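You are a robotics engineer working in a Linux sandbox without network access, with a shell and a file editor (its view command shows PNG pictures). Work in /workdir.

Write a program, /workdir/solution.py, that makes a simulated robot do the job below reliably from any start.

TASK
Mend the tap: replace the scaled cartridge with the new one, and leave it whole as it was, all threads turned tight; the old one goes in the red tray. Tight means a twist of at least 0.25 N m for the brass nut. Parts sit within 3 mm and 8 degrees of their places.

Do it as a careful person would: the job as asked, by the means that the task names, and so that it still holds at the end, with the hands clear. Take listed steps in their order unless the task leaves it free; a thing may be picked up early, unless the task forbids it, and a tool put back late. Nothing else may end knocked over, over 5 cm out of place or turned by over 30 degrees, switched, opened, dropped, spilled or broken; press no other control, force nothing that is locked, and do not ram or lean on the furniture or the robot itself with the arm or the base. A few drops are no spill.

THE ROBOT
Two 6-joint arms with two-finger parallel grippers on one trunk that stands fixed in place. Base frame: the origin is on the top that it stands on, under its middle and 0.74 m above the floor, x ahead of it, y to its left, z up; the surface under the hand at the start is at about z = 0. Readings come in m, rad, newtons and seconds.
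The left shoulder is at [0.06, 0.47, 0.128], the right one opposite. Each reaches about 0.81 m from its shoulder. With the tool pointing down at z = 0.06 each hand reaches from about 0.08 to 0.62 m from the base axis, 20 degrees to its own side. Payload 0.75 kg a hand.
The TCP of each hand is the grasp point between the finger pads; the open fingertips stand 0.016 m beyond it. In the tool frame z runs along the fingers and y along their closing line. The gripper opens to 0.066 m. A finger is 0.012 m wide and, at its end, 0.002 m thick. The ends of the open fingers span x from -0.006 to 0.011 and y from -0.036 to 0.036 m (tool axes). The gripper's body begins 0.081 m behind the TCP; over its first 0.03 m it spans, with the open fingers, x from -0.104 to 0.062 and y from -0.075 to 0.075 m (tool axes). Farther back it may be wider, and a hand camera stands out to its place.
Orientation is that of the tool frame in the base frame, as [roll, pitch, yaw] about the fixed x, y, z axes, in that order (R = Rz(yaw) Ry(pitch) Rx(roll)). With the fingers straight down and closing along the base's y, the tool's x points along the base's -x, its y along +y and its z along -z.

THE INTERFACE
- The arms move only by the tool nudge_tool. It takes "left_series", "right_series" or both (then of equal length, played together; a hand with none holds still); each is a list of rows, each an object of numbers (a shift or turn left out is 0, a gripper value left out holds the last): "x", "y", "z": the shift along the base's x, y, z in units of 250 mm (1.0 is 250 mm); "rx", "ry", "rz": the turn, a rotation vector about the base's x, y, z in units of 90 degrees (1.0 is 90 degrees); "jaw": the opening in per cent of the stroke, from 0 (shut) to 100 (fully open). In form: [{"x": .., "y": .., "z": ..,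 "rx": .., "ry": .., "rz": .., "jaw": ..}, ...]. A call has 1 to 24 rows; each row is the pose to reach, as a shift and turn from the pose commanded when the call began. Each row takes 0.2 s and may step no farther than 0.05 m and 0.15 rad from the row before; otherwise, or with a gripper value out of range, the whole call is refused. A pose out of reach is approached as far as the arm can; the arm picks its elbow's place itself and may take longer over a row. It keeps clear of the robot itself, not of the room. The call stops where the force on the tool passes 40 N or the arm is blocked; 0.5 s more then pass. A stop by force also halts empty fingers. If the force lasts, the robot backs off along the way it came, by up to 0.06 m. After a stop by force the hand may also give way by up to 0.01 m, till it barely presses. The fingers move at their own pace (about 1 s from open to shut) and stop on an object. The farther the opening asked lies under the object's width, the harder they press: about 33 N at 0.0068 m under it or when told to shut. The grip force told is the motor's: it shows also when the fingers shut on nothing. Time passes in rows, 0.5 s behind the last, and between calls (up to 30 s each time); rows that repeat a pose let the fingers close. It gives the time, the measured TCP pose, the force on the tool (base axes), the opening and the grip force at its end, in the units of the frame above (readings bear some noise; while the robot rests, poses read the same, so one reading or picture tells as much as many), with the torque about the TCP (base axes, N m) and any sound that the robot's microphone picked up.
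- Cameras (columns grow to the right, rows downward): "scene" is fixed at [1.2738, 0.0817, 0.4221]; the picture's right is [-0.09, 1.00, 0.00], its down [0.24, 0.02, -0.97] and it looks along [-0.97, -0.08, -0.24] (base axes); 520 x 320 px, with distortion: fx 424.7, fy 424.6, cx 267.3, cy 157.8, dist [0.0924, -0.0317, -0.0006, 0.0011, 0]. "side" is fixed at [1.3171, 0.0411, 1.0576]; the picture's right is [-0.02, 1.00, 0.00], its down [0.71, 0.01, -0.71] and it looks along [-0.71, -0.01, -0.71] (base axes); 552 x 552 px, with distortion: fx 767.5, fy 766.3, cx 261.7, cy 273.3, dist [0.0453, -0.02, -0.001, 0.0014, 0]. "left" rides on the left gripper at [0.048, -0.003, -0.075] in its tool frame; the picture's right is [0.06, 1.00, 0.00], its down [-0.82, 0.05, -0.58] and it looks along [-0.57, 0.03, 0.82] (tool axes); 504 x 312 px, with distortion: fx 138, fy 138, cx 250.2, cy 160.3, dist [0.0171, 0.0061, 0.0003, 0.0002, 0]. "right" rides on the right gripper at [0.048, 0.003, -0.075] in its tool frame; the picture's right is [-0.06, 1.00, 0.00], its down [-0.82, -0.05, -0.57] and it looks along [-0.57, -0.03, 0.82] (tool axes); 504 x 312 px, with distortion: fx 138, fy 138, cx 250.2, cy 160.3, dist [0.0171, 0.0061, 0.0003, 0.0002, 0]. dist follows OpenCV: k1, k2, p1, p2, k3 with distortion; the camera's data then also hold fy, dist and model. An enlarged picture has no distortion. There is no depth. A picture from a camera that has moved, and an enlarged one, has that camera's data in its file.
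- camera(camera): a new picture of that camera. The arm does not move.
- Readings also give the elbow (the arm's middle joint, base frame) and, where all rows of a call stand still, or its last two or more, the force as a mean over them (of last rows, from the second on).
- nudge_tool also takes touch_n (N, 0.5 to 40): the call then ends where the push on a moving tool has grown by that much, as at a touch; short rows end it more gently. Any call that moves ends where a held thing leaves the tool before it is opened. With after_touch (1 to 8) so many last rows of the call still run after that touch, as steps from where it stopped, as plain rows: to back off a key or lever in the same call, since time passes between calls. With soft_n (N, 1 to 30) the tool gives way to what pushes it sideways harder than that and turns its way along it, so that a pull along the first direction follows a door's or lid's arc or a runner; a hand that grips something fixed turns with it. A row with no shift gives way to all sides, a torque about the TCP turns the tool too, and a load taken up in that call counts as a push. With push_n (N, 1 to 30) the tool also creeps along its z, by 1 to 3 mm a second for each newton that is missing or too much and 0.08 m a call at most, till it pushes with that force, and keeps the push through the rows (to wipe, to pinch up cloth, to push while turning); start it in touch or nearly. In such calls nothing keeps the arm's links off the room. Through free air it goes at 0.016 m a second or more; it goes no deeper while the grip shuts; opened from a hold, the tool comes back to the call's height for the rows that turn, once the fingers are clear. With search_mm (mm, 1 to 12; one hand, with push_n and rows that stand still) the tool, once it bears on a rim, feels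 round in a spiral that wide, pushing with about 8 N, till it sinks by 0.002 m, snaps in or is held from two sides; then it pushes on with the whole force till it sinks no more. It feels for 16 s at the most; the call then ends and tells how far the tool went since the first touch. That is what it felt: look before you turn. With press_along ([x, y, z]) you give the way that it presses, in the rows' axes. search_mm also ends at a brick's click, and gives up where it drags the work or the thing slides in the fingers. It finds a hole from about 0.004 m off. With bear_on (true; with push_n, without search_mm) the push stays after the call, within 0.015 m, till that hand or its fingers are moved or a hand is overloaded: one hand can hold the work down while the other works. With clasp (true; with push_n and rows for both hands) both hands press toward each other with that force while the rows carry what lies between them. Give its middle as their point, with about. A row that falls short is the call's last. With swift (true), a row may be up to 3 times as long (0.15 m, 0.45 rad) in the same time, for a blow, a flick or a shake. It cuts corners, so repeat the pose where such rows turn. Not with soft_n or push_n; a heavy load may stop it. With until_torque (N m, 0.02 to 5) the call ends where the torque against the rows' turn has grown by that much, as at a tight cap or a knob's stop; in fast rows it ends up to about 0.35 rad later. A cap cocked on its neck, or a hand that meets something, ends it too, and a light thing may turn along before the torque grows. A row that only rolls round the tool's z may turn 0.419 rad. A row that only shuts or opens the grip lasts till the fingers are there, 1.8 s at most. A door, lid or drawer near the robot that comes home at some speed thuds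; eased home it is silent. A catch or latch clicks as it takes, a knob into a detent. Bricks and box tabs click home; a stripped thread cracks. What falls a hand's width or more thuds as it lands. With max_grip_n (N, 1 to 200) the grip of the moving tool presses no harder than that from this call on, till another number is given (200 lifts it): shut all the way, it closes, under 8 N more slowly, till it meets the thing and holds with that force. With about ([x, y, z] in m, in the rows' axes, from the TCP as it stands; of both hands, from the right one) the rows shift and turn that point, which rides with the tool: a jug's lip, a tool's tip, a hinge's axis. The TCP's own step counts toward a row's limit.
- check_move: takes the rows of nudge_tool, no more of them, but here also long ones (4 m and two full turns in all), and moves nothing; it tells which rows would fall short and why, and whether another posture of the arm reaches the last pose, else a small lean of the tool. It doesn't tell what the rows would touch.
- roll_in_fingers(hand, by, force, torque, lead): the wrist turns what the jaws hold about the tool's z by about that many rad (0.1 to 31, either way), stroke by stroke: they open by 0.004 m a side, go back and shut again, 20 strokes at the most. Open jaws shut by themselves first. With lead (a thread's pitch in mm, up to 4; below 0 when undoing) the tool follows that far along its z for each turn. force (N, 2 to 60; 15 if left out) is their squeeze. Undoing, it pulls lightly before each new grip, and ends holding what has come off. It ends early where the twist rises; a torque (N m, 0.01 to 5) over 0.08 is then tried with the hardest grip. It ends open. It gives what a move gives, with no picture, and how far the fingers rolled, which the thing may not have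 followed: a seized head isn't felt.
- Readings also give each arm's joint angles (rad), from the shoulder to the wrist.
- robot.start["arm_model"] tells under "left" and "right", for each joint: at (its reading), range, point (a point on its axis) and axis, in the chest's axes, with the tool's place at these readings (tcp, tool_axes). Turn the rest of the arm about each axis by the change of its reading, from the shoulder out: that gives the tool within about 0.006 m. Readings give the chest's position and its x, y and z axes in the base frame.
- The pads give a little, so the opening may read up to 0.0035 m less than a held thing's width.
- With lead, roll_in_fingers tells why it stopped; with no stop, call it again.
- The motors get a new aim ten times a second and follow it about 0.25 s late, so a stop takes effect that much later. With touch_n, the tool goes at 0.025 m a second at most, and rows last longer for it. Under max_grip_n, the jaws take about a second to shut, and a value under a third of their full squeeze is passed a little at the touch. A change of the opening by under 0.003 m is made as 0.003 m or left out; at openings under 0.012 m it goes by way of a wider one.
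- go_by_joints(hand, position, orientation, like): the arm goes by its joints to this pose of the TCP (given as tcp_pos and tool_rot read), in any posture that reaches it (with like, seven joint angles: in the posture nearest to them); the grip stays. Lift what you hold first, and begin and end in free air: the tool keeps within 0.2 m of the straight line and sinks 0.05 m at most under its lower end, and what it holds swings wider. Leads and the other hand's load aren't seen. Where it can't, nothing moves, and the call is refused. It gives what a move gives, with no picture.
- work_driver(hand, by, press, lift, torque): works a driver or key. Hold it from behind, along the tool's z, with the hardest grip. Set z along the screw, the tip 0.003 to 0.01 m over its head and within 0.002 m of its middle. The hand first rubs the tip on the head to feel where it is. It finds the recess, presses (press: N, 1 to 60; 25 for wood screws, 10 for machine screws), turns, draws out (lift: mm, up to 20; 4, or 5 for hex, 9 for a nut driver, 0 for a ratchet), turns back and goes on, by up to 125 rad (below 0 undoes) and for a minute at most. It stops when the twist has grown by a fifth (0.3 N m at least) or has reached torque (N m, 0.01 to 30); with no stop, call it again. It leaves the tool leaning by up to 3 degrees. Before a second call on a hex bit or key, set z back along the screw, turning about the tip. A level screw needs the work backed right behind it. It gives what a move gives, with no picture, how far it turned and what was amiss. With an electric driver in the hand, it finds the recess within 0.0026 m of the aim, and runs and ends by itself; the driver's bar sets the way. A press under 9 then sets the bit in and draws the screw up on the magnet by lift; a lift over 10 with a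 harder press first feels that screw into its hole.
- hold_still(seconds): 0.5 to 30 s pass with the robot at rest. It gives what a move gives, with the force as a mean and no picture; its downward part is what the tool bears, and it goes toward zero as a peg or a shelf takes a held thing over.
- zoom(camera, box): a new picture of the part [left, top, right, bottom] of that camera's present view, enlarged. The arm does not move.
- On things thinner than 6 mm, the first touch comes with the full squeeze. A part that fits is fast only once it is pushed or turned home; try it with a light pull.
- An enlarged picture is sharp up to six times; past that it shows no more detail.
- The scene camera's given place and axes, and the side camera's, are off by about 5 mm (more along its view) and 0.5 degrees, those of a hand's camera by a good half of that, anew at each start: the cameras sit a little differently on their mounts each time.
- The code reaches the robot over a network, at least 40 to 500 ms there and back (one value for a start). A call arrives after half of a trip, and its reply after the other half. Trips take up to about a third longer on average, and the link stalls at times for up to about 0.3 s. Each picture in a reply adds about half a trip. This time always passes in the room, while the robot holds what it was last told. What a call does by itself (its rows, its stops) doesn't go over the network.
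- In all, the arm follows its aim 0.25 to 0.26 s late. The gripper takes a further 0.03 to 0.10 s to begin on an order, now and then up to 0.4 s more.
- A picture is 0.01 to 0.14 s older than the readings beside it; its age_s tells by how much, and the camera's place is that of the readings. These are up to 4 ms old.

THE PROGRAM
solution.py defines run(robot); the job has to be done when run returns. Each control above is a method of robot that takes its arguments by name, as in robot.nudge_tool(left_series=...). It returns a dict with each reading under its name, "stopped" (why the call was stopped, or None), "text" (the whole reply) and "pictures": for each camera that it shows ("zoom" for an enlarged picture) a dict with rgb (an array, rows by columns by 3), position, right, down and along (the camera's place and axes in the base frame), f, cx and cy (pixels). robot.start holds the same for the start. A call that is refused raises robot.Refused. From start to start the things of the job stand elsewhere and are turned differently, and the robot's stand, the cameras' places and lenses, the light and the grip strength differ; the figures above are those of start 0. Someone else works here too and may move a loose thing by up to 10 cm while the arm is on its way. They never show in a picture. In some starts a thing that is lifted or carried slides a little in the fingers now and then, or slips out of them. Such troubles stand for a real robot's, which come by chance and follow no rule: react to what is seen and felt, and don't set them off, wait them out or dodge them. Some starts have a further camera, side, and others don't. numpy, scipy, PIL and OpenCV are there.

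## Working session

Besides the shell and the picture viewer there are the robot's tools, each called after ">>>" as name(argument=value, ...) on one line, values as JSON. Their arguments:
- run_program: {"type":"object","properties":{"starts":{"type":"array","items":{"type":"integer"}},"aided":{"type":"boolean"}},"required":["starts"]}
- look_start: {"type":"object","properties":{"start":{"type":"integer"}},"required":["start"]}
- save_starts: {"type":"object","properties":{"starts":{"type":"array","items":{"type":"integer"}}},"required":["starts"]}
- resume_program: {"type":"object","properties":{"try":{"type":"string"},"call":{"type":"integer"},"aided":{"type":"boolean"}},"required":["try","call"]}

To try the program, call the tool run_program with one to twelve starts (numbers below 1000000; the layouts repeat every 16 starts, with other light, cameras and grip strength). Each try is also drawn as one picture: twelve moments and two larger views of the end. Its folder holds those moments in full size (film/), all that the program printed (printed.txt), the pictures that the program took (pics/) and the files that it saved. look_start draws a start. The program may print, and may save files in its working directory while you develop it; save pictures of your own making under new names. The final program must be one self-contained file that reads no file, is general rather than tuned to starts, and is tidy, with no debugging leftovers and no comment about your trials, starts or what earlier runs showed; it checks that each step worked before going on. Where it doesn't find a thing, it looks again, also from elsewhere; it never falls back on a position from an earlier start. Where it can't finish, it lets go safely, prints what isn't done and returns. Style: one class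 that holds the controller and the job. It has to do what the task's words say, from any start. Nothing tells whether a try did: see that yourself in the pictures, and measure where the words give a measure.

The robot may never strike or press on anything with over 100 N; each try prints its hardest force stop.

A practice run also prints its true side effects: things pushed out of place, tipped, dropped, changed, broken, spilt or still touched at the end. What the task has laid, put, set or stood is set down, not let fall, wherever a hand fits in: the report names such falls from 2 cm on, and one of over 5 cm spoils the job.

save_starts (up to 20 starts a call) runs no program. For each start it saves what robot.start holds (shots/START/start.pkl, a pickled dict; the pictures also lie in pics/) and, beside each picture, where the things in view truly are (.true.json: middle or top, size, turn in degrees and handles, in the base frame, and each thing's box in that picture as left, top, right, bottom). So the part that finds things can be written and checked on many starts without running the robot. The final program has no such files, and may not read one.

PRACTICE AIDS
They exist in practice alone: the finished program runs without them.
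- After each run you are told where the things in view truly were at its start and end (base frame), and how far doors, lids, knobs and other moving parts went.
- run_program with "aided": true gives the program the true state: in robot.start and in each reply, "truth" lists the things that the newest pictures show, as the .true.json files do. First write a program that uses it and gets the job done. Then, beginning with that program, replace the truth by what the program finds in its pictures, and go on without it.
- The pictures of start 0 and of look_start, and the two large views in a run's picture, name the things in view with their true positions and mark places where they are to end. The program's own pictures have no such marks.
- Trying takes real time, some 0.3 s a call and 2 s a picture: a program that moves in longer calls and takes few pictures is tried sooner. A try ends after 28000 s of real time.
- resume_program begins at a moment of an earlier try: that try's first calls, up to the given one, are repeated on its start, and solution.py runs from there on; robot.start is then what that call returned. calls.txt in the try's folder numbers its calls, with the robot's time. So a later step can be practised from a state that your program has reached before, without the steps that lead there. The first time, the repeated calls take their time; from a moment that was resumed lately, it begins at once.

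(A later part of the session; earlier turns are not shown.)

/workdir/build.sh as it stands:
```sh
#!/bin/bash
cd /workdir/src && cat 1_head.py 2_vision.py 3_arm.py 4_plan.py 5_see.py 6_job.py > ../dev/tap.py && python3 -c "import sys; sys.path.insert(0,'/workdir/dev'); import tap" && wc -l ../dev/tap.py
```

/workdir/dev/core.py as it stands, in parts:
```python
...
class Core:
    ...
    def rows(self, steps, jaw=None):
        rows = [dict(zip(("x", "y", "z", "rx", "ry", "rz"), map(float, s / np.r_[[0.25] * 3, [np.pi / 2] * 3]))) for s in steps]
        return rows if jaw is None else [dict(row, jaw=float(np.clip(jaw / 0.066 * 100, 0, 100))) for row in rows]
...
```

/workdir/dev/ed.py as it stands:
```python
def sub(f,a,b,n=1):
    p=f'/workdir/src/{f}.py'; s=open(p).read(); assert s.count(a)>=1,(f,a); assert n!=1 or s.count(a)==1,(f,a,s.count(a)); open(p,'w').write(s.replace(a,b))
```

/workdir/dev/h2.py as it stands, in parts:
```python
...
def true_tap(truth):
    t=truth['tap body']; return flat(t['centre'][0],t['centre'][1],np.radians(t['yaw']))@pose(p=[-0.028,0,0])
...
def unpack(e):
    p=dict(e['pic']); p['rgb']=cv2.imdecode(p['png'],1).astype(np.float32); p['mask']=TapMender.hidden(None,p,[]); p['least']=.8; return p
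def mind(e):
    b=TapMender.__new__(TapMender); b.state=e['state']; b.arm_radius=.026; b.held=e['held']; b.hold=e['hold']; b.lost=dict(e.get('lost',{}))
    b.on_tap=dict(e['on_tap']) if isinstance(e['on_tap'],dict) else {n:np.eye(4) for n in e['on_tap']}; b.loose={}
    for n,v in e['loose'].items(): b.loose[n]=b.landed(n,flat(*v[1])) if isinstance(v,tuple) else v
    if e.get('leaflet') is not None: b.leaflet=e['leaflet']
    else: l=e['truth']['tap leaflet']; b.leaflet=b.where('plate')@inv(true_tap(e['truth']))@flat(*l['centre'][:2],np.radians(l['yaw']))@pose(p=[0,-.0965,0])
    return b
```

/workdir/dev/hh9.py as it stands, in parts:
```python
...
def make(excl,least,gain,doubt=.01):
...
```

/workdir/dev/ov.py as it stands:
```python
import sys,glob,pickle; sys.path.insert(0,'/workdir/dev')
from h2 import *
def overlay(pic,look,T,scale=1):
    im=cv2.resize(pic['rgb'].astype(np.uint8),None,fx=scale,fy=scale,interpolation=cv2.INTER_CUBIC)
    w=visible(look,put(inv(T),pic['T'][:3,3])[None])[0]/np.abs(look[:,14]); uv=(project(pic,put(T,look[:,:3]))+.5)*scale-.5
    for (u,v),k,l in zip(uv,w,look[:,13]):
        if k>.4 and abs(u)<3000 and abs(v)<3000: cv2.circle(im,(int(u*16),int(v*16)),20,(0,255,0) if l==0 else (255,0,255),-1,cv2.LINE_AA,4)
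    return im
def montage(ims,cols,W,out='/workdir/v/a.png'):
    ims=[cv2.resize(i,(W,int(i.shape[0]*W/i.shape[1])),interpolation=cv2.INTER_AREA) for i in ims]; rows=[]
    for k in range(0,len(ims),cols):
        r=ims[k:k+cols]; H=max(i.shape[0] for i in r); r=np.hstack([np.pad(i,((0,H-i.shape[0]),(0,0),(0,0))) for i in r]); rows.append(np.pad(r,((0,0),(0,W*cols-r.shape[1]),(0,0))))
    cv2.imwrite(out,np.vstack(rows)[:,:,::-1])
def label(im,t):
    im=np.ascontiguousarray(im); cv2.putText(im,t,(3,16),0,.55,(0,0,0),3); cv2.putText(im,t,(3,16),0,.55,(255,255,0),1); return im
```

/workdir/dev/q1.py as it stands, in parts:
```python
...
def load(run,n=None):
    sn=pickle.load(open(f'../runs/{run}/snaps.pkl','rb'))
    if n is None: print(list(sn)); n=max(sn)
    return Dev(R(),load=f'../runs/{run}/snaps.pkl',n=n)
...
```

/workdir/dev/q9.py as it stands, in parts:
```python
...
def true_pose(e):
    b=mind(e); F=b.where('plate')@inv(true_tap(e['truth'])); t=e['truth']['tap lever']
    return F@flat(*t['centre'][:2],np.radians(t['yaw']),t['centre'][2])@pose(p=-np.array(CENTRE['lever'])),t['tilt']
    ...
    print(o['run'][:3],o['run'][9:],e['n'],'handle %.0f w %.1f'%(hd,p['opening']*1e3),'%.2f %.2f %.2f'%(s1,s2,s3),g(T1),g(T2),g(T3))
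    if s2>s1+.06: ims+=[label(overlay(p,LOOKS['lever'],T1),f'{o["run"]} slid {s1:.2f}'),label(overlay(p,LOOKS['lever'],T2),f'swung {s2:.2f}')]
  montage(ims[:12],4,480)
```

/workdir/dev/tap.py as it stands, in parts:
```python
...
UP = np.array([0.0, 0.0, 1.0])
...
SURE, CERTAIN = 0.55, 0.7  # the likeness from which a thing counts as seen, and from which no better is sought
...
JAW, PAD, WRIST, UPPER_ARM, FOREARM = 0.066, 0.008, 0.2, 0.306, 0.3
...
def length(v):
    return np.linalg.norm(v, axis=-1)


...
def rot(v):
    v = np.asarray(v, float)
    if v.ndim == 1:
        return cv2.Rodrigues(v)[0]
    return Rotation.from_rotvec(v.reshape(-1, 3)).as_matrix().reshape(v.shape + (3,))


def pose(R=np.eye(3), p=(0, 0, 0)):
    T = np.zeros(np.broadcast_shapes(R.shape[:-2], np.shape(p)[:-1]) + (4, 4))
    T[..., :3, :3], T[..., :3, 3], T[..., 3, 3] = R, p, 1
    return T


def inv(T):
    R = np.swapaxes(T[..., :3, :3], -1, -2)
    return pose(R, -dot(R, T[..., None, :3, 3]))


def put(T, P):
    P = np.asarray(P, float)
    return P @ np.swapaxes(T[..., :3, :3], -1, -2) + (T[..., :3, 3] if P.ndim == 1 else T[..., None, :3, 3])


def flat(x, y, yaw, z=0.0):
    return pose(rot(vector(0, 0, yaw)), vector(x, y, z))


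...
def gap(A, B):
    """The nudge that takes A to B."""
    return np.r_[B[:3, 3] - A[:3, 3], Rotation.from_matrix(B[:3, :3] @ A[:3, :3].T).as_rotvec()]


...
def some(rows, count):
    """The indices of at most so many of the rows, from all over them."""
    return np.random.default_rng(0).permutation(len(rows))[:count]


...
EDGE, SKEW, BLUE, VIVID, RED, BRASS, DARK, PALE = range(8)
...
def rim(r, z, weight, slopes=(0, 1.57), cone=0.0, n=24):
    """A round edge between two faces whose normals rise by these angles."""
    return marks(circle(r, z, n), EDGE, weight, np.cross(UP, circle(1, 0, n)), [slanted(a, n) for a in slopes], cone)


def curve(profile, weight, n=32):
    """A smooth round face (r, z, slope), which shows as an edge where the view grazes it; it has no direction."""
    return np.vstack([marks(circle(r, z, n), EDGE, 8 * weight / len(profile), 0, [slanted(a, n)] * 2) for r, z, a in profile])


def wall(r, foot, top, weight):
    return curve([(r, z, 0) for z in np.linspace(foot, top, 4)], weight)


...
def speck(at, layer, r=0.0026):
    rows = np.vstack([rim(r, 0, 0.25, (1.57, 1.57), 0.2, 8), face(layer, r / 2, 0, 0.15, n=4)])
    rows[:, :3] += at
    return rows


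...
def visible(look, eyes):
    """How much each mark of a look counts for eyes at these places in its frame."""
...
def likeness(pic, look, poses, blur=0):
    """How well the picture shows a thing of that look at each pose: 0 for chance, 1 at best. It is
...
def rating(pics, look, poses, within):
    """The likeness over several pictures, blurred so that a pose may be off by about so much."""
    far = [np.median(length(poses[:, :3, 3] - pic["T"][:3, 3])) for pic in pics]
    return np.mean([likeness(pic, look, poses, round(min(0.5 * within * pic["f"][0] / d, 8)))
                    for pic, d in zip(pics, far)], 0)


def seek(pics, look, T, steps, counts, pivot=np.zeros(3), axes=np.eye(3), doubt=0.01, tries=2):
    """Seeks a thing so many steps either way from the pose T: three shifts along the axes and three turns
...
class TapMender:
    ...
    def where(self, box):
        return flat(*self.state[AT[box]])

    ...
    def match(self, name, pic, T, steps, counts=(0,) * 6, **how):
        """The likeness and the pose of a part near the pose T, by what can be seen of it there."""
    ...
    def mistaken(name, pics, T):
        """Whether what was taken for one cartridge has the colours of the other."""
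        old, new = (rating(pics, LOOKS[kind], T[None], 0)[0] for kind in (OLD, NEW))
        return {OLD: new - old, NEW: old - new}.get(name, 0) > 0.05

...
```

```bash
cd /workdir/dev; export OMP_NUM_THREADS=1 OPENBLAS_NUM_THREADS=1; cat > r2.py <<'E'
from q9 import *
L=pickle.load(open('lev2.pkl','rb'))
S=[]
for o in L:
    e=o['e']
    if e['pic']['camera'] not in('left','right') or e['truth']['tap lever']['tilt']>1 or e['pic']['f'][0]<250: continue
    p=unpack(e); b=mind(e); T,_=true_pose(e); held=e['tag'].startswith('hold')
    if held: p['least']=.4; b.loose.pop('lever',None)
    s,T1=b.match('lever',p,T,[.001,.001,.0007,.003,.003,.02],[2,2,0,0,0,0],doubt=.003)
    S.append((o,held,s,T,T1))
pickle.dump(S,open('lev3.pkl','wb'))
for h in (0,1):
    A=np.array([np.r_[s,gap(pose(),inv(T)@T1)*[1e3,1e3,1e3,57,57,57]] for o,held,s,T,T1 in S if held==h]); np.set_printoptions(precision=2)
    print(h,len(A),A.mean(0),A.std(0))
E
time python3 r2.py; cat > r3.py <<'E'
from q9 import *
S=pickle.load(open('lev3.pkl','rb')); np.set_printoptions(precision=2,linewidth=200)
P=[(dict(unpack(o['e']),least=.3),held,T1) for o,held,s,T,T1 in S if s>.55]
def scan(make,A,B,name):
    for h in (0,1):
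        M=np.array([[np.mean([likeness(p,make(a,b),T[None])[0] for p,held,T in P if held==h]) for a in A] for b in B])
        print(name,'held' if h else 'loose'); print('      ',A*1e3)
        for b,row in zip(B,M): print('%5.1f'%(b*1e3),row)
scan(lambda r,z:rim(r,z,1,(0,-1.57),n=48),np.arange(.020,.0241,.0005),np.arange(-.001,.0051,.001),'foot')
scan(lambda r,z:curve([(r,z,0)],1,96),np.arange(.0205,.0246,.0005),np.arange(.002,.0221,.004),'wall')
E
time python3 r3.py
```

```text
0 26 [ 0.82 -0.54 -0.26 -0.59 -0.03  0.03  0.15] [0.04 0.91 0.71 0.85 0.15 0.13 0.67]
1 163 [ 0.84 -0.18  0.04 -0.14 -0.05 -0.03  0.33] [0.05 0.98 0.78 0.58 0.14 0.17 0.79]
foot loose
       [20.  20.5 21.  21.5 22.  22.5 23.  23.5 24. ]
 -1.0 [0.59 0.57 0.58 0.63 0.66 0.64 0.62 0.6  0.56]
  0.0 [0.59 0.57 0.57 0.62 0.68 0.67 0.62 0.58 0.56]
  1.0 [0.59 0.57 0.55 0.61 0.67 0.69 0.64 0.58 0.54]
  2.0 [0.59 0.58 0.56 0.57 0.65 0.7  0.67 0.59 0.52]
  3.0 [0.58 0.57 0.56 0.57 0.64 0.68 0.68 0.61 0.52]
  4.0 [0.57 0.56 0.56 0.56 0.62 0.68 0.68 0.63 0.52]
  5.0 [0.58 0.56 0.55 0.56 0.61 0.67 0.68 0.65 0.54]
foot held
       [20.  20.5 21.  21.5 22.  22.5 23.  23.5 24. ]
 -1.0 [0.14 0.13 0.14 0.26 0.42 0.38 0.14 0.05 0.06]
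  0.0 [0.14 0.13 0.13 0.15 0.38 0.48 0.23 0.05 0.05]
  1.0 [0.15 0.13 0.13 0.11 0.23 0.51 0.39 0.08 0.04]
  2.0 [0.15 0.14 0.13 0.12 0.14 0.41 0.49 0.17 0.04]
  3.0 [0.16 0.14 0.13 0.13 0.12 0.26 0.5  0.3  0.07]
  4.0 [0.17 0.15 0.14 0.13 0.12 0.19 0.4  0.39 0.16]
  5.0 [0.2  0.17 0.15 0.14 0.12 0.15 0.31 0.37 0.25]
wall loose
       [20.5 21.  21.5 22.  22.5 23.  23.5 24.  24.5]
  2.0 [0.49 0.49 0.52 0.6  0.67 0.67 0.61 0.51 0.46]
  6.0 [0.56 0.57 0.59 0.63 0.68 0.7  0.65 0.54 0.44]
 10.0 [0.61 0.61 0.63 0.68 0.71 0.71 0.69 0.58 0.43]
 14.0 [0.67 0.65 0.66 0.7  0.73 0.74 0.71 0.58 0.44]
 18.0 [0.76 0.73 0.71 0.72 0.76 0.77 0.71 0.58 0.43]
 22.0 [0.76 0.75 0.73 0.73 0.74 0.73 0.65 0.49 0.36]
wall held
       [20.5 21.  21.5 22.  22.5 23.  23.5 24.  24.5]
  2.0 [0.3  0.32 0.34 0.39 0.58 0.63 0.32 0.13 0.06]
  6.0 [ 0.28  0.34  0.38  0.45  0.56  0.6   0.35  0.06 -0.02]
 10.0 [ 0.2   0.25  0.32  0.47  0.59  0.53  0.29  0.03 -0.04]
 14.0 [ 0.07  0.07  0.13  0.37  0.65  0.5   0.18  0.05 -0.01]
 18.0 [0.09 0.03 0.02 0.08 0.35 0.37 0.12 0.04 0.01]
 22.0 [0.24 0.07 0.06 0.06 0.13 0.24 0.15 0.03 0.01]
real	0m18.914s
user	0m18.183s
sys	0m0.728s

real	0m9.898s
user	0m8.680s
sys	0m1.216s
```

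```bash
cd /workdir/dev; export OMP_NUM_THREADS=1 OPENBLAS_NUM_THREADS=1; cat > r4.py <<'E'
from q9 import *
S=pickle.load(open('lev3.pkl','rb')); np.set_printoptions(precision=2,linewidth=200)
S=[S[i] for i in some(S,400) if S[i][2]>.55]
S=[x for x in S if not x[1]]+[x for x in S if x[1]][:70]
P=[[dict(unpack(o['e']),least=.4),held,T1,mind(o['e'])] for o,held,s,T,T1 in S]
for p in P: p[3].loose.pop('lever',None)
names='top_r top_z sh_r sh_z wall_r foot_r foot_z bar_p bar_z bar_w bar_h sx sy sz'.split()
x=np.array([19.7,25,22.8,20.5,23,22.7,.5,-14,26.5,9.9,3,8,5.8,25])
def make(x):
    a=dict(zip(names,x/1e3))
    return np.vstack([rim(a['top_r'],a['top_z'],.9,(.6,1.57)),rim(a['sh_r'],a['sh_z'],.4,(0,.6)),wall(a['wall_r'],.002,.018,.4),
      rim(a['foot_r'],a['foot_z'],.9,(0,-1.57)),rim(.009,0,.6,(-1.57,-1.57),.2),
      bar(pose(rot([0,a['bar_p']*10,0]),[.059,0,a['bar_z']]),[.036,a['bar_w'],a['bar_h']],.5,10),
      speck([a['sx'],a['sy'],a['sz']],RED),speck([a['sx'],-a['sy'],a['sz']],VIVID)])
def score(x):
    L=make(x); return np.mean([likeness(p,L,T[None])[0] for p,h,T,b in P])
print(score(x))
for it in range(5):
    for k in range(len(x)):
        if names[k] in('top_z',): continue
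        d=np.array([-.6,-.3,-.15,0,.15,.3,.6])*(2 if names[k] in('bar_p','sh_z','foot_z') else 1)
        sc=[score(x+np.eye(len(x))[k]*v) for v in d]; x[k]+=d[np.argmax(sc)]
    print(it,'%.3f'%score(x),dict(zip(names,x.round(2).tolist())),flush=True)
    tap.LOOKS['lever']=make(x)
    for p in P:
        p[2]=p[3].match('lever',p[0],p[2],[.0005,.0005,.0005,.002,.002,.01],doubt=.001)[1]
    print('   refit %.3f'%score(x),flush=True)
E
time python3 r4.py
```

```text
0.8375738803770957
0 0.840 {'top_r': 19.7, 'top_z': 25.0, 'sh_r': 23.1, 'sh_z': 19.9, 'wall_r': 23.0, 'foot_r': 22.7, 'foot_z': 0.5, 'bar_p': -14.3, 'bar_z': 26.5, 'bar_w': 9.9, 'bar_h': 3.0, 'sx': 8.0, 'sy': 5.95, 'sz': 25.0}
   refit 0.846
1 0.847 {'top_r': 19.7, 'top_z': 25.0, 'sh_r': 23.1, 'sh_z': 19.9, 'wall_r': 23.0, 'foot_r': 22.7, 'foot_z': 1.1, 'bar_p': -14.3, 'bar_z': 26.5, 'bar_w': 9.9, 'bar_h': 3.0, 'sx': 8.0, 'sy': 5.95, 'sz': 25.0}
   refit 0.849
2 0.849 {'top_r': 19.7, 'top_z': 25.0, 'sh_r': 23.1, 'sh_z': 19.9, 'wall_r': 23.0, 'foot_r': 22.7, 'foot_z': 1.1, 'bar_p': -14.3, 'bar_z': 26.5, 'bar_w': 9.9, 'bar_h': 3.0, 'sx': 8.0, 'sy': 5.95, 'sz': 25.0}
   refit 0.850
3 0.850 {'top_r': 19.7, 'top_z': 25.0, 'sh_r': 23.1, 'sh_z': 19.9, 'wall_r': 23.0, 'foot_r': 22.7, 'foot_z': 1.1, 'bar_p': -14.3, 'bar_z': 26.5, 'bar_w': 9.9, 'bar_h': 3.0, 'sx': 8.0, 'sy': 5.95, 'sz': 25.0}
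   refit 0.851
4 0.851 {'top_r': 19.7, 'top_z': 25.0, 'sh_r': 23.1, 'sh_z': 19.9, 'wall_r': 23.0, 'foot_r': 22.7, 'foot_z': 1.1, 'bar_p': -14.3, 'bar_z': 26.5, 'bar_w': 9.9, 'bar_h': 3.0, 'sx': 8.0, 'sy': 5.95, 'sz': 25.0}
   refit 0.851
real	0m28.795s
user	0m28.102s
sys	0m0.676s
```

```bash
cd /workdir/dev; export OMP_NUM_THREADS=1 OPENBLAS_NUM_THREADS=1; python3 - <<'E'
from ed import sub
sub('2_vision','rim(0.0228, 0.0205, 0.4, (0, 0.6))','rim(0.023, 0.02, 0.4, (0, 0.6))')
sub('2_vision','rim(0.0227, 0.0005, 0.9, (0, -1.57))','rim(0.0227, 0.001, 0.9, (0, -1.57))')
sub('2_vision','rot([0, -0.14, 0])','rot([0, -0.143, 0])')
sub('2_vision','speck([0.008, 0.0058, 0.025], RED), speck([0.008, -0.0058, 0.025], VIVID)','speck([0.008, 0.006, 0.025], RED), speck([0.008, -0.006, 0.025], VIVID)')
E
../build.sh; cat > r5.py <<'E'
from q9 import *
S=pickle.load(open('lev3.pkl','rb')); np.set_printoptions(precision=1,linewidth=200)
R=[]
for o,held,s,T,Tf in S:
    if not held: continue
    e=o['e']; p=dict(unpack(e),least=.4); b=mind(e); b.loose.pop('lever',None); h=e['hold']; hd=np.degrees(np.arctan2(h[1,0],-h[0,0])); piv=put(inv(h),PAD*UP)
    s1,T1=b.match('lever',p,p['tool']@h,[.002,.0004,.002,0,0,.03],[3,0,5,0,0,2],pivot=piv,axes=p['tool'][:3,:3])
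    s2,T2=b.match('lever',p,p['tool']@h,[.002,.0004,.002,0,.06,.03],[3,0,5,0,10,2],pivot=piv,axes=p['tool'][:3,:3])
    g=lambda X:gap(h,inv(p['tool'])@X)*[1e3,1e3,1e3,57.3,57.3,57.3]
    R.append(s2-s1)
    if s2>s1+.025: print(o['run'][:3],o['run'][9:],e['n'],'hd %.0f'%hd,'%.2f %.2f free %.2f'%(s1,s2,s),g(T1),g(T2),g(Tf))
print(np.percentile(R,[50,90,95,100])*100)
E
time python3 r5.py
```

```text
1815 ../dev/tap.py
032 2 71 hd -135 0.73 0.79 free 0.78 [ 1.4 -0.4 -2.6 -0.   0.   7.3] [ -6.9   0.1  -6.3  -0.  -21.    2.5] [ 0.9  0.3 -2.2 -1.5  0.1  7. ]
033 104 389 hd -150 0.68 0.79 free 0.68 [ 0.7  0.  -0.8  0.  -0.   1.2] [ -6.1   0.4  -3.8  -0.  -17.6  -2.2] [ 0.8  0.  -1.  -0.1 -0.2  1.1]
033 105 80 hd 45 0.86 0.89 free 0.87 [ 1.   1.1 -0.1 -0.   0.  -0. ] [ 0.3  0.9  0.2 -0.  -1.4 -1. ] [ 0.5  0.9  0.4  0.4 -0.6 -0.2]
033 107 76 hd -135 0.77 0.82 free 0.79 [ 2.  -0.2 -0.4  0.  -0.   2.5] [-0.9  0.3  0.8  0.  -5.3  0.5] [ 2.2 -0.1 -0.6 -0.6  0.   2.9]
033 109 67 hd 45 0.86 0.89 free 0.86 [ 0.5 -0.2 -0.3 -0.   0.  -1.4] [-0.2 -0.2 -0.2 -0.  -1.9 -1.4] [ 0.5 -0.2 -0.4 -0.2 -0.1 -1.6]
034 113 37 hd 45 0.79 0.84 free 0.78 [ 1.  -0.4  0.3 -0.   0.  -1.5] [ 0.1 -0.5  0.4 -0.  -2.4 -2.6] [ 0.8 -0.4  0.1  0.  -0.6 -1.6]
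034 114 143 hd -180 0.73 0.78 free 0.73 [ 0.3  0.2  0.1  0.  -0.   1.5] [-0.8  0.2  0.5  0.  -2.2  0.7] [ 0.   0.4  0.3 -0.7 -0.7  0.8]
034 115 39 hd 45 0.88 0.91 free 0.87 [ 0.8 -0.2 -0.2 -0.   0.  -0.9] [ 0.2 -0.2 -0.1 -0.  -1.5 -1.1] [ 0.6 -0.2 -0.   0.1 -0.4 -0.2]
034 115 645 hd -135 0.72 0.80 free 0.73 [ 1.1 -0.1 -0.4  0.  -0.   1.8] [ -6.2   0.4  -1.4  -0.  -17.7  -2.4] [ 1.   0.1 -0.3 -0.4 -0.1  2. ]
034 116 36 hd 45 0.86 0.88 free 0.86 [ 0.4  0.9  0.3 -0.   0.  -1.7] [ 0.1  0.8  0.3 -0.  -1.2 -1.3] [ 0.6  0.9  0.1  0.2 -0.3 -1.1]
034 122 41 hd -135 0.75 0.82 free 0.75 [ 1.2 -0.2 -1.1  0.  -0.   1.4] [-1.9  0.2  0.4 -0.  -4.2 -0.2] [ 1.4 -0.1 -1.4 -0.4  0.2  1.4]
036 107 81 hd -135 0.74 0.80 free 0.76 [ 0.5 -0.2 -0.1  0.  -0.   1.9] [-2.7  0.2  0.7 -0.  -6.6 -0.3] [ 0.4 -0.1 -0.1 -0.3 -0.   1.8]
036 108 80 hd -135 0.74 0.81 free 0.76 [ 0.3 -0.1 -2.   0.  -0.   4.9] [ -7.2   0.4  -6.2   0.  -20.4   0.7] [ 0.7  0.3 -2.3 -1.   0.4  3.5]
036 108 473 hd 15 0.85 0.87 free 0.85 [-0.9 -0.   1.2 -0.   0.  -0.5] [-1.4 -0.1  1.4 -0.  -1.2 -0.8] [-1.2 -0.1  1.5  0.  -0.5 -0.7]
036 135 81 hd -135 0.73 0.80 free 0.74 [-0.7 -1.  -1.1  0.  -0.   3.6] [-3.6 -0.3  0.4  0.  -5.   0.3] [-1.1 -0.4 -0.9 -0.6  0.1  3.1]
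036 135 449 hd -135 0.68 0.76 free 0.72 [ 1.4 -0.1  0.1  0.  -0.   3.9] [ -5.1   0.4  -3.2   0.  -17.8   0.8] [ 1.4  0.  -0.3 -0.9 -0.3  5.2]
036 138 40 hd 45 0.83 0.86 free 0.83 [ 0.2 -0.2 -2.1  0.  -0.   0.4] [-0.6 -0.3 -2.  -0.  -2.  -1.3] [-0.4 -0.5 -1.9  0.6 -0.9 -0.7]
036 140 78 hd -135 0.74 0.82 free 0.76 [ 0.9  0.1 -0.1  0.  -0.   1.6] [-2.1  0.5  0.8  0.  -5.6  0.9] [ 0.9  0.1 -0.   0.   0.1  1.7]
036 140 437 hd -135 0.74 0.79 free 0.76 [ 1.4 -0.   0.3  0.  -0.   2.2] [ -4.7   0.2  -2.7   0.  -16.1   0.4] [ 1.1  0.4 -0.2 -1.  -1.2  2.3]
036 141 60 hd 46 0.82 0.85 free 0.84 [ 1.   0.2 -0.2 -0.   0.  -1.1] [ 0.3  0.3  0.2 -0.  -1.3 -2. ] [ 0.4  0.4  0.  -0.7 -0.9 -2.2]
[ 0.5  2.9  5.8 10.6]
real	0m53.570s
user	0m52.728s
sys	0m0.828s
```

```bash
cd /workdir/dev; export OMP_NUM_THREADS=1 OPENBLAS_NUM_THREADS=1; cat > r6.py <<'E'
from q9 import *
S=pickle.load(open('lev3.pkl','rb')); np.set_printoptions(precision=2,linewidth=200)
comps=[rim(0.0197, 0.025, 0.9, (0.6, 1.57)), rim(0.023, 0.02, 0.4, (0, 0.6)), wall(0.023, 0.002, 0.018, 0.4),rim(0.0227, 0.001, 0.9, (0, -1.57)),
 bar(pose(rot([0, -0.143, 0]), [0.059, 0, 0.0265]), [0.036, 0.0099, 0.003], 0.5, 10),np.vstack([speck([0.008, 0.006, 0.025], RED), speck([0.008, -0.006, 0.025], VIVID)])]
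ims=[]
for o,held,s,T,Tf in S:
    e=o['e']
    if (o['run'][:3]+o['run'][9:],e['n']) not in [('033104',389),('034115',645),('036108',80),('036140',78),('036135',449),('034122',41)]: continue
    p=dict(unpack(e),least=.4); b=mind(e); b.loose.pop('lever',None); h=e['hold']; piv=put(inv(h),PAD*UP)
    s1,T1=b.match('lever',p,p['tool']@h,[.002,.0004,.002,0,0,.03],[3,0,5,0,0,2],pivot=piv,axes=p['tool'][:3,:3])
    s2,T2=b.match('lever',p,p['tool']@h,[.002,.0004,.002,0,.06,.03],[3,0,5,0,10,2],pivot=piv,axes=p['tool'][:3,:3])
    p['least']=0
    for X in (T1,T2): print(o['run'],np.array([likeness(p,c,X[None])[0] for c in comps]),np.array([visible(c,put(inv(X),p['T'][:3,3])[None]).sum() for c in comps]))
    if len(ims)<4: ims+=[label(overlay(p,LOOKS['lever'],T1,2),f'{o["run"]} slid {s1:.2f}'),label(overlay(p,LOOKS['lever'],T2,2),f'swung {s2:.2f}')]
montage(ims,2,900)
E
time python3 r6.py
```

```text
033_start104 [0.9  0.5  0.23 0.45 0.91 0.98] [0.9  0.32 1.08 0.1  1.49 0.8 ]
033_start104 [0.66 0.5  0.96 0.   0.92 0.96] [0.9  0.4  0.02 0.   1.14 0.8 ]
034_start115 [0.89 0.66 0.43 0.44 0.89 0.98] [0.9  0.32 1.08 0.1  1.68 0.8 ]
034_start115 [0.69 0.59 0.78 0.   0.93 0.95] [0.9  0.4  0.04 0.   1.14 0.8 ]
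034_start122 [0.83 0.63 0.45 0.72 0.93 0.96] [0.9  0.32 1.09 0.1  1.68 0.8 ]
034_start122 [0.71 0.78 0.75 0.92 0.93 0.96] [0.9  0.37 1.12 0.03 1.62 0.8 ]
036_start108 [0.74 0.65 0.49 0.57 0.94 0.97] [0.9  0.31 0.89 0.18 1.68 0.8 ]
036_start108 [0.76 0.58 0.79 0.   0.85 0.91] [0.9  0.4  0.02 0.   1.14 0.8 ]
036_start135 [0.69 0.53 0.42 0.76 0.9  0.96] [0.9  0.31 1.05 0.12 1.68 0.8 ]
036_start135 [0.66 0.43 0.69 0.   0.92 0.93] [0.9  0.4  0.04 0.   1.14 0.8 ]
036_start140 [0.87 0.63 0.45 0.61 0.91 0.95] [0.9  0.34 1.13 0.09 1.67 0.8 ]
036_start140 [0.79 0.66 0.76 0.6  0.94 0.92] [0.9  0.4  1.03 0.   1.42 0.8 ]
real	0m2.659s
user	0m2.585s
sys	0m0.076s
```

View /workdir/v/a.png

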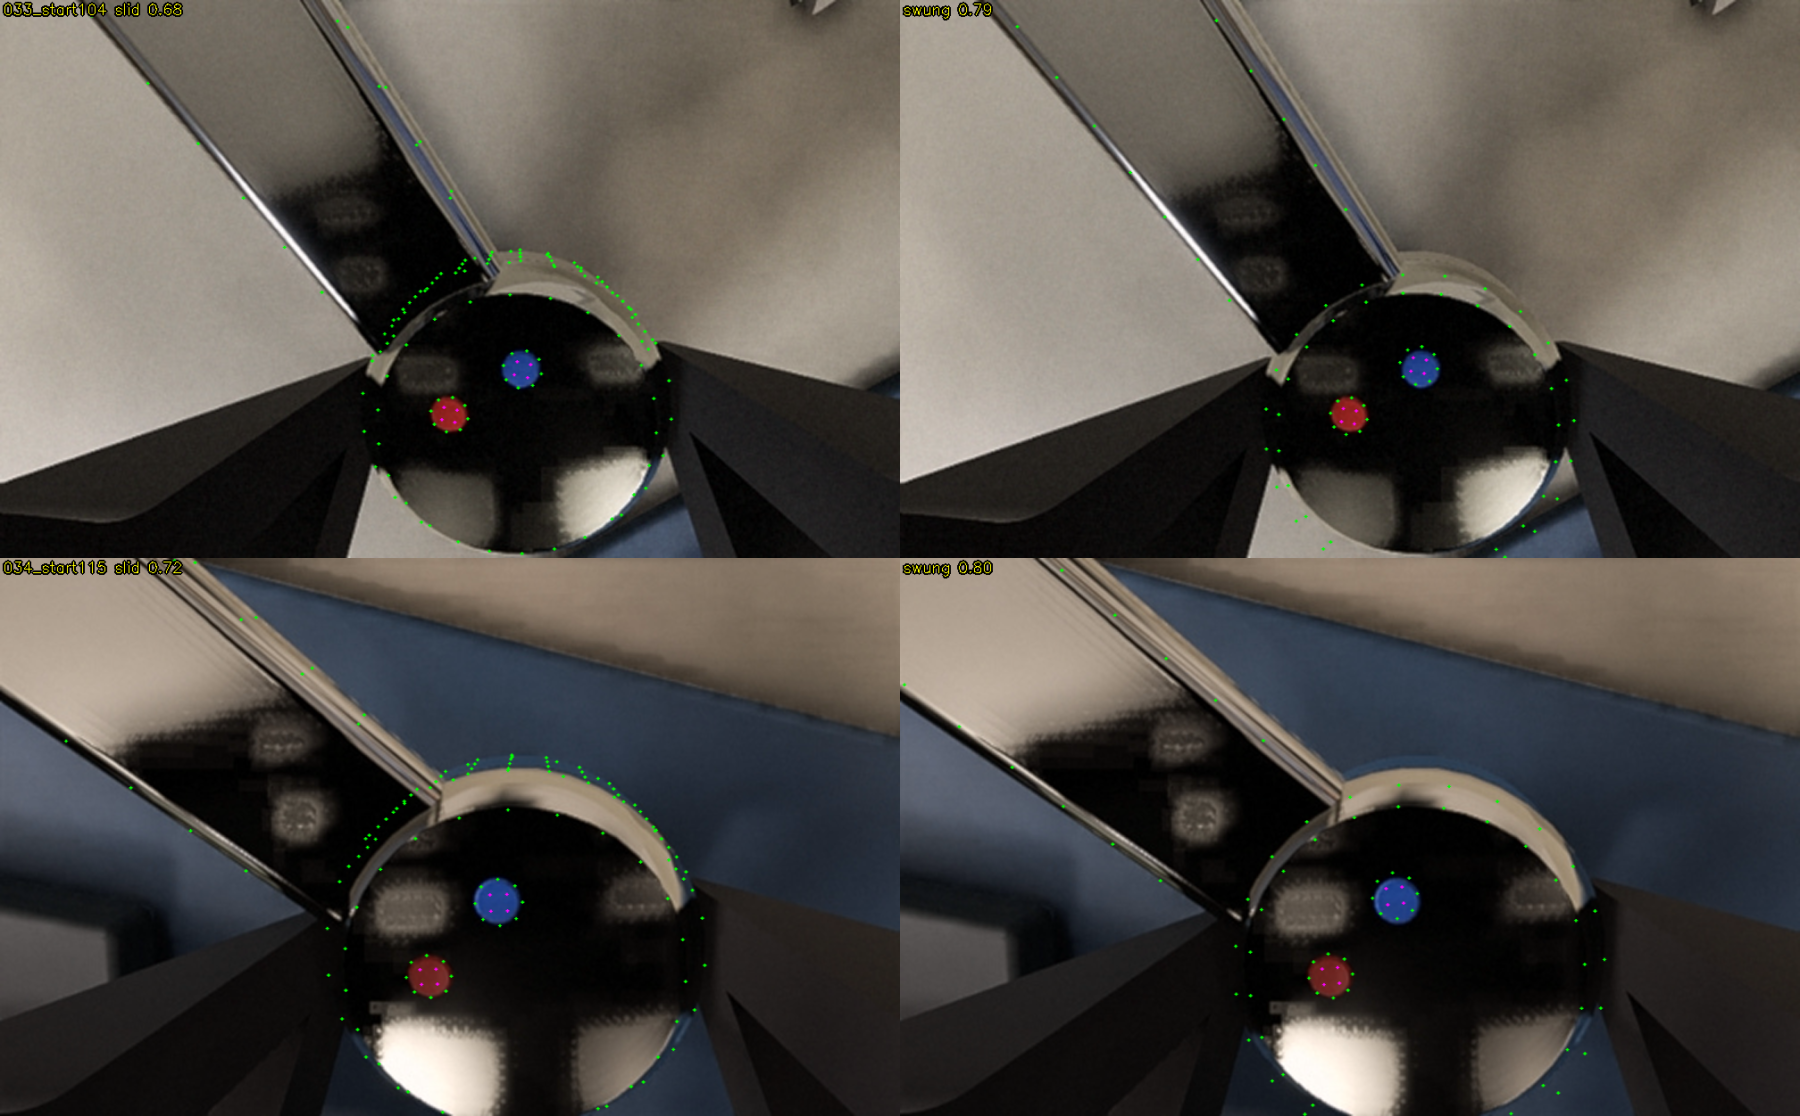

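```bash
cd /workdir/dev; export OMP_NUM_THREADS=1 OPENBLAS_NUM_THREADS=1; cat > r7.py <<'E'
from q9 import *
import sys
S=pickle.load(open('lev3.pkl','rb')); np.set_printoptions(precision=1,linewidth=200)
def make(cut,w):
    W=wall(0.023, 0.002, 0.018, w)
    return np.vstack([rim(0.0197, 0.025, 0.9, (0.6, 1.57)), rim(0.023, 0.02, 0.4, (0, 0.6)), W[W[:,0]<cut],rim(0.0227, 0.001, 0.9, (0, -1.57)),rim(.009,0,.6,(-1.57,-1.57),.2),
 bar(pose(rot([0, -0.143, 0]), [0.059, 0, 0.0265]), [0.036, 0.0099, 0.003], 0.5, 10),speck([0.008, 0.006, 0.025], RED), speck([0.008, -0.006, 0.025], VIVID)])
for cut,w in eval(sys.argv[1]):
  tap.LOOKS['lever']=make(cut,w); R=[]
  for o,held,s,T,Tf in S:
    if not held: continue
    e=o['e'];  h=e['hold']; hd=np.degrees(np.arctan2(h[1,0],-h[0,0])); piv=put(inv(h),PAD*UP)
    if abs(hd)<100: continue
    p=dict(unpack(e),least=.4); b=mind(e); b.loose.pop('lever',None)
    s1,T1=b.match('lever',p,p['tool']@h,[.002,.0004,.002,0,0,.03],[3,0,5,0,0,2],pivot=piv,axes=p['tool'][:3,:3])
    s2,T2=b.match('lever',p,p['tool']@h,[.002,.0004,.002,0,.06,.03],[3,0,5,0,10,2],pivot=piv,axes=p['tool'][:3,:3])
    R.append((s1,s2-s1,np.degrees(gap(h,inv(p['tool'])@T2)[4])))
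  R=np.array(R); print(cut,w,len(R),'slid',np.percentile(R[:,0],[0,10,50])*100,'gain',np.percentile(R[:,1],[50,90,95,100])*100,R[R[:,1]>.03,2],flush=True)
E
(python3 r7.py "[(1,.4),(.017,.4),(.017,.2)]" & python3 r7.py "[(.01,.4),(.01,.2),(1,.15)]"; wait)
```

```text
0.01 0.4 18 slid [74.5 76.  83.3] gain [2.  3.4 3.8 4.1] [-3.8 -3.8 -3.8 -2.6]
1 0.4 18 slid [67.9 71.2 74.2] gain [ 5.7  7.8  8.8 10.6] [-21.  -17.6  -5.3  -2.2 -17.7  -4.2  -6.6 -20.4  -5.  -17.8  -5.6 -16.1]
0.01 0.2 18 slid [74.5 76.5 83.9] gain [1.8 3.4 3.6 3.8] [-3.4 -3.8 -3.4]
0.017 0.4 18 slid [73.5 75.3 82.9] gain [2.4 4.4 4.6 5.9] [-3.9 -3.8 -2.5 -3.9 14.8 -2.6]
1 0.15 18 slid [74.5 76.2 79.7] gain [2.1 3.6 4.7 4.7] [-4.2 -3.9 -4.3 -3.3 -3.1]
0.017 0.2 18 slid [74.5 76.5 83.5] gain [1.7 4.2 4.4 4.5] [-4.  -3.8 -2.6 -3.9 -2.5]
```

```bash
cd /workdir/dev; export OMP_NUM_THREADS=1 OPENBLAS_NUM_THREADS=1; python3 - <<'E'
from ed import sub
sub('2_vision','def cartridge_look(body):','''def off_handle(rows):
    """The marks on that side of the lever's hub which its handle doesn't cover."""
    return rows[rows[:, 0] < 0.01]


def cartridge_look(body):''')
sub('2_vision','rim(0.023, 0.02, 0.4, (0, 0.6)), wall(0.023, 0.002, 0.018, 0.4),','rim(0.023, 0.02, 0.4, (0, 0.6)), off_handle(wall(0.023, 0.002, 0.018, 0.3)),')
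sub('1_head','SURE, CERTAIN = 0.55, 0.7  # the likeness from which a thing counts as seen, and from which no better is sought',
 '# The likeness from which a thing counts as seen where it is expected, as found anywhere, and from which no better is sought.\nFAIR, SURE, CERTAIN = 0.45, 0.55, 0.7')
sub('5_see','if score < SURE or self.mistaken(name, [pic], found):','if score < FAIR or self.mistaken(name, [pic], found):')
sub('5_see','            if score > 0.45:\n','            if score > FAIR:\n')
sub('5_see','0.01) > 0.45]','0.01) > FAIR]')
sub('5_see','slid[0] + 0.04','slid[0] + 0.05')
E
../build.sh; (timeout 500 python3 hh7.py lever 30 & timeout 500 python3 r2.py; wait); grep -h "locate" ../runs/03[2-6]*/full.txt | grep -o "locate [a-z ]*\[[0-9., ]*\]" | awk '{print}' | python3 -c "
import sys,re
v=[]
for l in sys.stdin:
    a=eval(l[l.index('['):]); 
    if a: v.append((max(a),l.split('[')[0]))
v.sort(); print([x for x in v if x[0]<.62])"
```

```text
1821 ../dev/tap.py
lever         still    score [0.69, 0.78, 0.85] pos50/90/max [1.2 2.4 2.6] tilt [0.4 1.3 2. ] bad 0/30 0.32s []
0 26 [ 0.83 -0.5  -0.29 -0.78 -0.03  0.05  0.22] [0.04 0.98 0.67 0.94 0.14 0.11 0.58]
1 163 [ 0.87 -0.16  0.05 -0.1  -0.05 -0.03  0.33] [0.03 1.01 0.79 0.55 0.13 0.14 0.84]
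lever         slide    score [0.7, 0.78, 0.85] pos50/90/max [1.1 2.4 2.7] tilt [0.4 1.3 2. ] bad 0/30 0.36s []
lever         swing    score [0.68, 0.75, 0.84] pos50/90/max [1.  2.2 2.7] tilt [0.6 1.5 5.8] bad 1/30 0.32s ['032_2:71/0.86']
[(0.0, 'locate lever '), (0.01, 'locate dome '), (0.02, 'locate new cartridge '), (0.03, 'locate new cartridge '), (0.03, 'locate nut '), (0.04, 'locate nut '), (0.07, 'locate new cartridge '), (0.08, 'locate nut '), (0.16, 'locate lever '), (0.19, 'locate nut '), (0.26, 'locate lever '), (0.3, 'locate lever '), (0.33, 'locate lever '), (0.5, 'locate lever '), (0.5, 'locate lever '), (0.51, 'locate lever '), (0.51, 'locate lever '), (0.52, 'locate lever '), (0.52, 'locate lever '), (0.52, 'locate lever '), (0.53, 'locate lever '), (0.53, 'locate lever '), (0.53, 'locate lever '), (0.54, 'locate lever '), (0.54, 'locate lever '), (0.54, 'locate lever '), (0.55, 'locate lever '), (0.55, 'locate lever '), (0.56, 'locate dome '), (0.56, 'locate lever '), (0.57, 'locate lever '), (0.59, 'locate dome '), (0.6, 'locate lever '), (0.6, 'locate lever '), (0.61, 'locate lever '), (0.61, 'locate old cartridge ')]
```

```bash
cd /workdir/dev; export OMP_NUM_THREADS=1 OPENBLAS_NUM_THREADS=1; cat c10.py; cat > r8.py <<'E'
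from ov import *
import sys
look=LOOKS['leaflet']
for f in sorted(glob.glob('../runs/036*/data.pkl'))[int(sys.argv[1])::2]:
    D=pickle.load(open(f,'rb')); out={}
    for e in D:
        if e['tag']=='watch' and e['kind']=='wide' and e['pic']['camera'] in('scene','side'):
            p=unpack(e); b=mind(e); L=b.leaflet
            known=rating([p],look,L[None],0)[0]; kb=rating([p],look,L[None],.01)[0]
            s,T=seek([p],look,L,[.012,.012,0,0,0,.05],[9,9,0,0,0,6],axes=L[:3,:3],doubt=0)[0]
            l=e['truth']['tap leaflet']; Lt=b.where('plate')@inv(true_tap(e['truth']))@flat(*l['centre'][:2],np.radians(l['yaw']))@pose(p=[0,-.0965,0])
            out.setdefault(p['camera'],[]).append(f"{known*100:.0f}/{s*100:.0f}:{length(gap(L,T)[:2])*1e3:.0f}({length(gap(L,Lt)[:2])*1e3:.0f})")
    for c,v in out.items(): print(f.split('/')[2][4:],c,' '.join(v),flush=True)
E
(python3 r8.py 0 & python3 r8.py 1; wait)
```

```text
# when did the leaflet / tap / tray move
from ov import *
for f in sorted(sum([glob.glob('../runs/'+a+'/data.pkl') for a in sys.argv[1:]],[])):
    last={}; out=[]
    for e in pickle.load(open(f,'rb')):
        for k in('tap leaflet','red tray','tap body'):
            if k not in e['fresh']: continue
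            t=e['truth'][k]
            if k in last and length(np.subtract(t['centre'],last[k][0]))>.0021: out.append((k,last[k][1],e['n'],e['tag'],np.round(np.subtract(t['centre'],last[k][0])*1e3).tolist()))
            last[k]=t['centre'],e['n']
    if out: print(f.split('/')[2],out[:6])
start103 scene 62/62:1(6) 51/66:10(14) 49/66:9(15) 47/60:11(16) 42/54:9(15) 45/59:11(15) 47/59:14(15) 43/57:9(16) 42/54:16(14) 46/59:8(15) 44/55:9(15) 47/58:15(15)
start103 side 69/70:2(6) 51/76:12(14) 49/70:13(15) 56/71:11(16) 46/60:12(15) 46/69:10(15) 42/46:9(15) 42/54:9(16) 43/53:13(14) 40/57:10(15) 37/53:10(15) 39/58:13(15)
start107 scene 67/67:1(5) 55/68:9(16) 55/69:8(14) 50/61:12(16) 50/65:9(15) 27/38:78(16) 56/65:11(16) 54/62:9(15) 50/61:9(16) 54/66:9(15) 55/65:13(14) 55/66:14(15)
start107 side 58/60:4(5) 48/71:13(16) 51/69:11(14) 43/56:10(16) 57/72:12(15) 44/65:11(16) 33/52:9(16) 22/40:10(15) 24/44:11(16) 33/51:12(15) 38/50:9(14) 35/45:10(15)
start108 scene 66/67:8(3) 66/72:12(8) 69/73:7(9) 69/72:7(11) 70/74:7(7) 60/65:9(11) 57/61:9(11) 53/57:9(11) 47/51:3(10) 57/60:4(12) 46/51:15(11) 51/55:10(11)
start108 side 45/50:5(3) 60/72:7(8) 58/66:6(9) 67/76:6(11) 61/67:6(7) 60/70:8(11) 46/53:6(11) 49/52:5(11) 45/51:7(10) 47/52:7(12) 51/59:7(11) 48/54:5(11)
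start133 scene 57/57:5(3) 46/53:7(2) 53/65:8(5) 50/59:5(3) 42/53:11(3) 52/64:9(3) 51/62:6(3) 47/54:3(2) 50/58:5(4) 48/55:6(5) 41/52:10(6) 44/54:11(5)
start133 side 66/68:3(3) 64/70:6(2) 63/68:6(5) 62/68:6(3) 62/68:7(3) 62/68:7(3) 62/68:7(3) 62/68:5(2) 62/66:7(4) 62/67:5(5) 61/67:7(6) 61/67:7(5)
start134 scene 66/68:2(1) 65/69:3(5) 62/67:3(5) 63/67:8(6) 61/70:6(6) 61/68:9(6) 59/68:9(6) 60/68:10(7)
start134 side 68/69:1(1) 60/70:6(5) 60/69:7(5) 58/69:7(6) 55/66:6(6) 57/69:8(6) 56/69:8(6) 59/69:8(7)
start135 scene 66/65:2(2) 63/66:4(6) 60/69:8(7) 55/64:8(9) 63/69:9(8) 50/56:10(9) 60/65:10(10) 57/61:10(10) 49/53:12(8) 59/64:9(9) 50/54:11(6) 62/66:10(7)
start135 side 36/41:7(2) 51/60:5(6) 29/39:9(7) 32/44:3(9) 31/43:2(8) 33/43:3(9) 32/45:4(10) 31/45:10(10) 29/42:10(8) 32/44:116(9) 32/46:4(6) 32/46:3(7)
start139 scene 67/69:7(3) 65/74:14(11)
start139 side 64/65:1(3) 63/78:8(11)
start138 scene 74/75:2(4) 76/77:3(3) 69/71:1(2) 63/65:3(3) 52/51:1(2) 55/58:8(4) 67/69:2(3) 56/59:3(4) 56/59:4(4) 55/60:2(6) 66/67:5(4) 65/67:1(4)
start138 side 75/76:1(4) 73/75:1(3) 48/52:3(2) 76/78:2(3) 67/68:1(2) 72/75:2(4) 72/75:2(3) 71/73:2(4) 68/70:1(4) 73/74:2(6) 73/76:2(4) 71/75:2(4)
start141 scene 63/63:1(5) 63/65:2(6) 65/65:2(6) 59/60:8(5) 55/58:2(4) 62/63:9(6) 57/58:6(6) 57/57:1(5) 57/58:1(5) 59/60:1(5) 58/59:1(4) 58/60:1(5)
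start141 side 55/56:2(5) 44/52:6(6) 47/51:2(6) 52/56:4(5) 64/69:4(4) 57/65:4(6) 59/62:4(6) 54/58:3(5) 52/57:4(5) 52/57:4(5) 49/58:7(4) 48/54:4(5)
start140 scene 65/65:7(4) 64/65:4(4) 66/68:3(5) 54/58:7(4) 66/67:2(4) 36/40:7(5) 62/65:9(6) 63/63:7(6) 61/63:8(5) 59/60:4(4) 61/62:5(3) 64/66:3(4)
start140 side 61/62:4(4) 71/78:2(4) 65/68:2(5) 72/75:2(4) 68/71:2(4) 72/74:1(5) 55/60:2(6) 48/52:2(6) 47/54:4(5) 53/57:4(4) 66/69:2(3) 63/65:2(4)
```

```bash
cd /workdir/dev; export OMP_NUM_THREADS=1 OPENBLAS_NUM_THREADS=1; python3 c10.py '03[2-6]*'; ls ../runs/035_start139; cat ../runs/035_start139/printed.txt | head -20
```

```text
032_start6 [('tap body', 102, 111, 'seat nut', [-1.0, -2.0, 0.0])]
033_start101 [('tap body', 314, 324, 'search nut', [-5.0, -6.0, 0.0]), ('tap body', 342, 349, 'hold nut', [-3.0, -4.0, 1.0]), ('tap body', 349, 357, 'search nut', [144.0, 54.0, -1.0]), ('tap body', 597, 600, 'examine nut', [105.0, -119.0, -31.0]), ('tap leaflet', 724, 729, 'search nut', [-5.0, 10.0, 0.0]), ('red tray', 733, 748, 'examine nut', [42.0, 97.0, 0.0])]
033_start102 [('tap body', 100, 109, 'seat nut', [-1.0, -2.0, 0.0])]
033_start103 [('tap body', 156, 161, 'hold nut', [-2.0, -2.0, 0.0])]
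033_start106 [('tap body', 156, 161, 'hold nut', [-2.0, -2.0, 0.0])]
033_start109 [('tap body', 307, 320, 'locate dome', [-3.0, -1.0, 0.0])]
034_start116 [('tap body', 149, 155, 'hold nut', [-1.0, -2.0, 0.0])]
034_start118 [('red tray', 191, 198, 'search old cartridge', [-3.0, -3.0, 0.0])]
036_start139 [('tap leaflet', 82, 86, 'hold lever', [-7.0, -6.0, 0.0])]
036_start140 [('tap body', 165, 171, 'hold nut', [-1.0, -3.0, 0.0])]
036_start141 [('tap body', 142, 147, 'hold nut', [0.0, -4.0, 0.0])]
calls.txt
film
film.png
pics
printed.txt
solution.py
the new cartridge sits too high; trying again
the new cartridge has swung in the fingers; trying again
Stopped: the new cartridge can't be set in its place. Not done: fit the new cartridge, put the nut on, tighten the nut, put the dome on, put the lever on, press the lever home, take the hands away.
```

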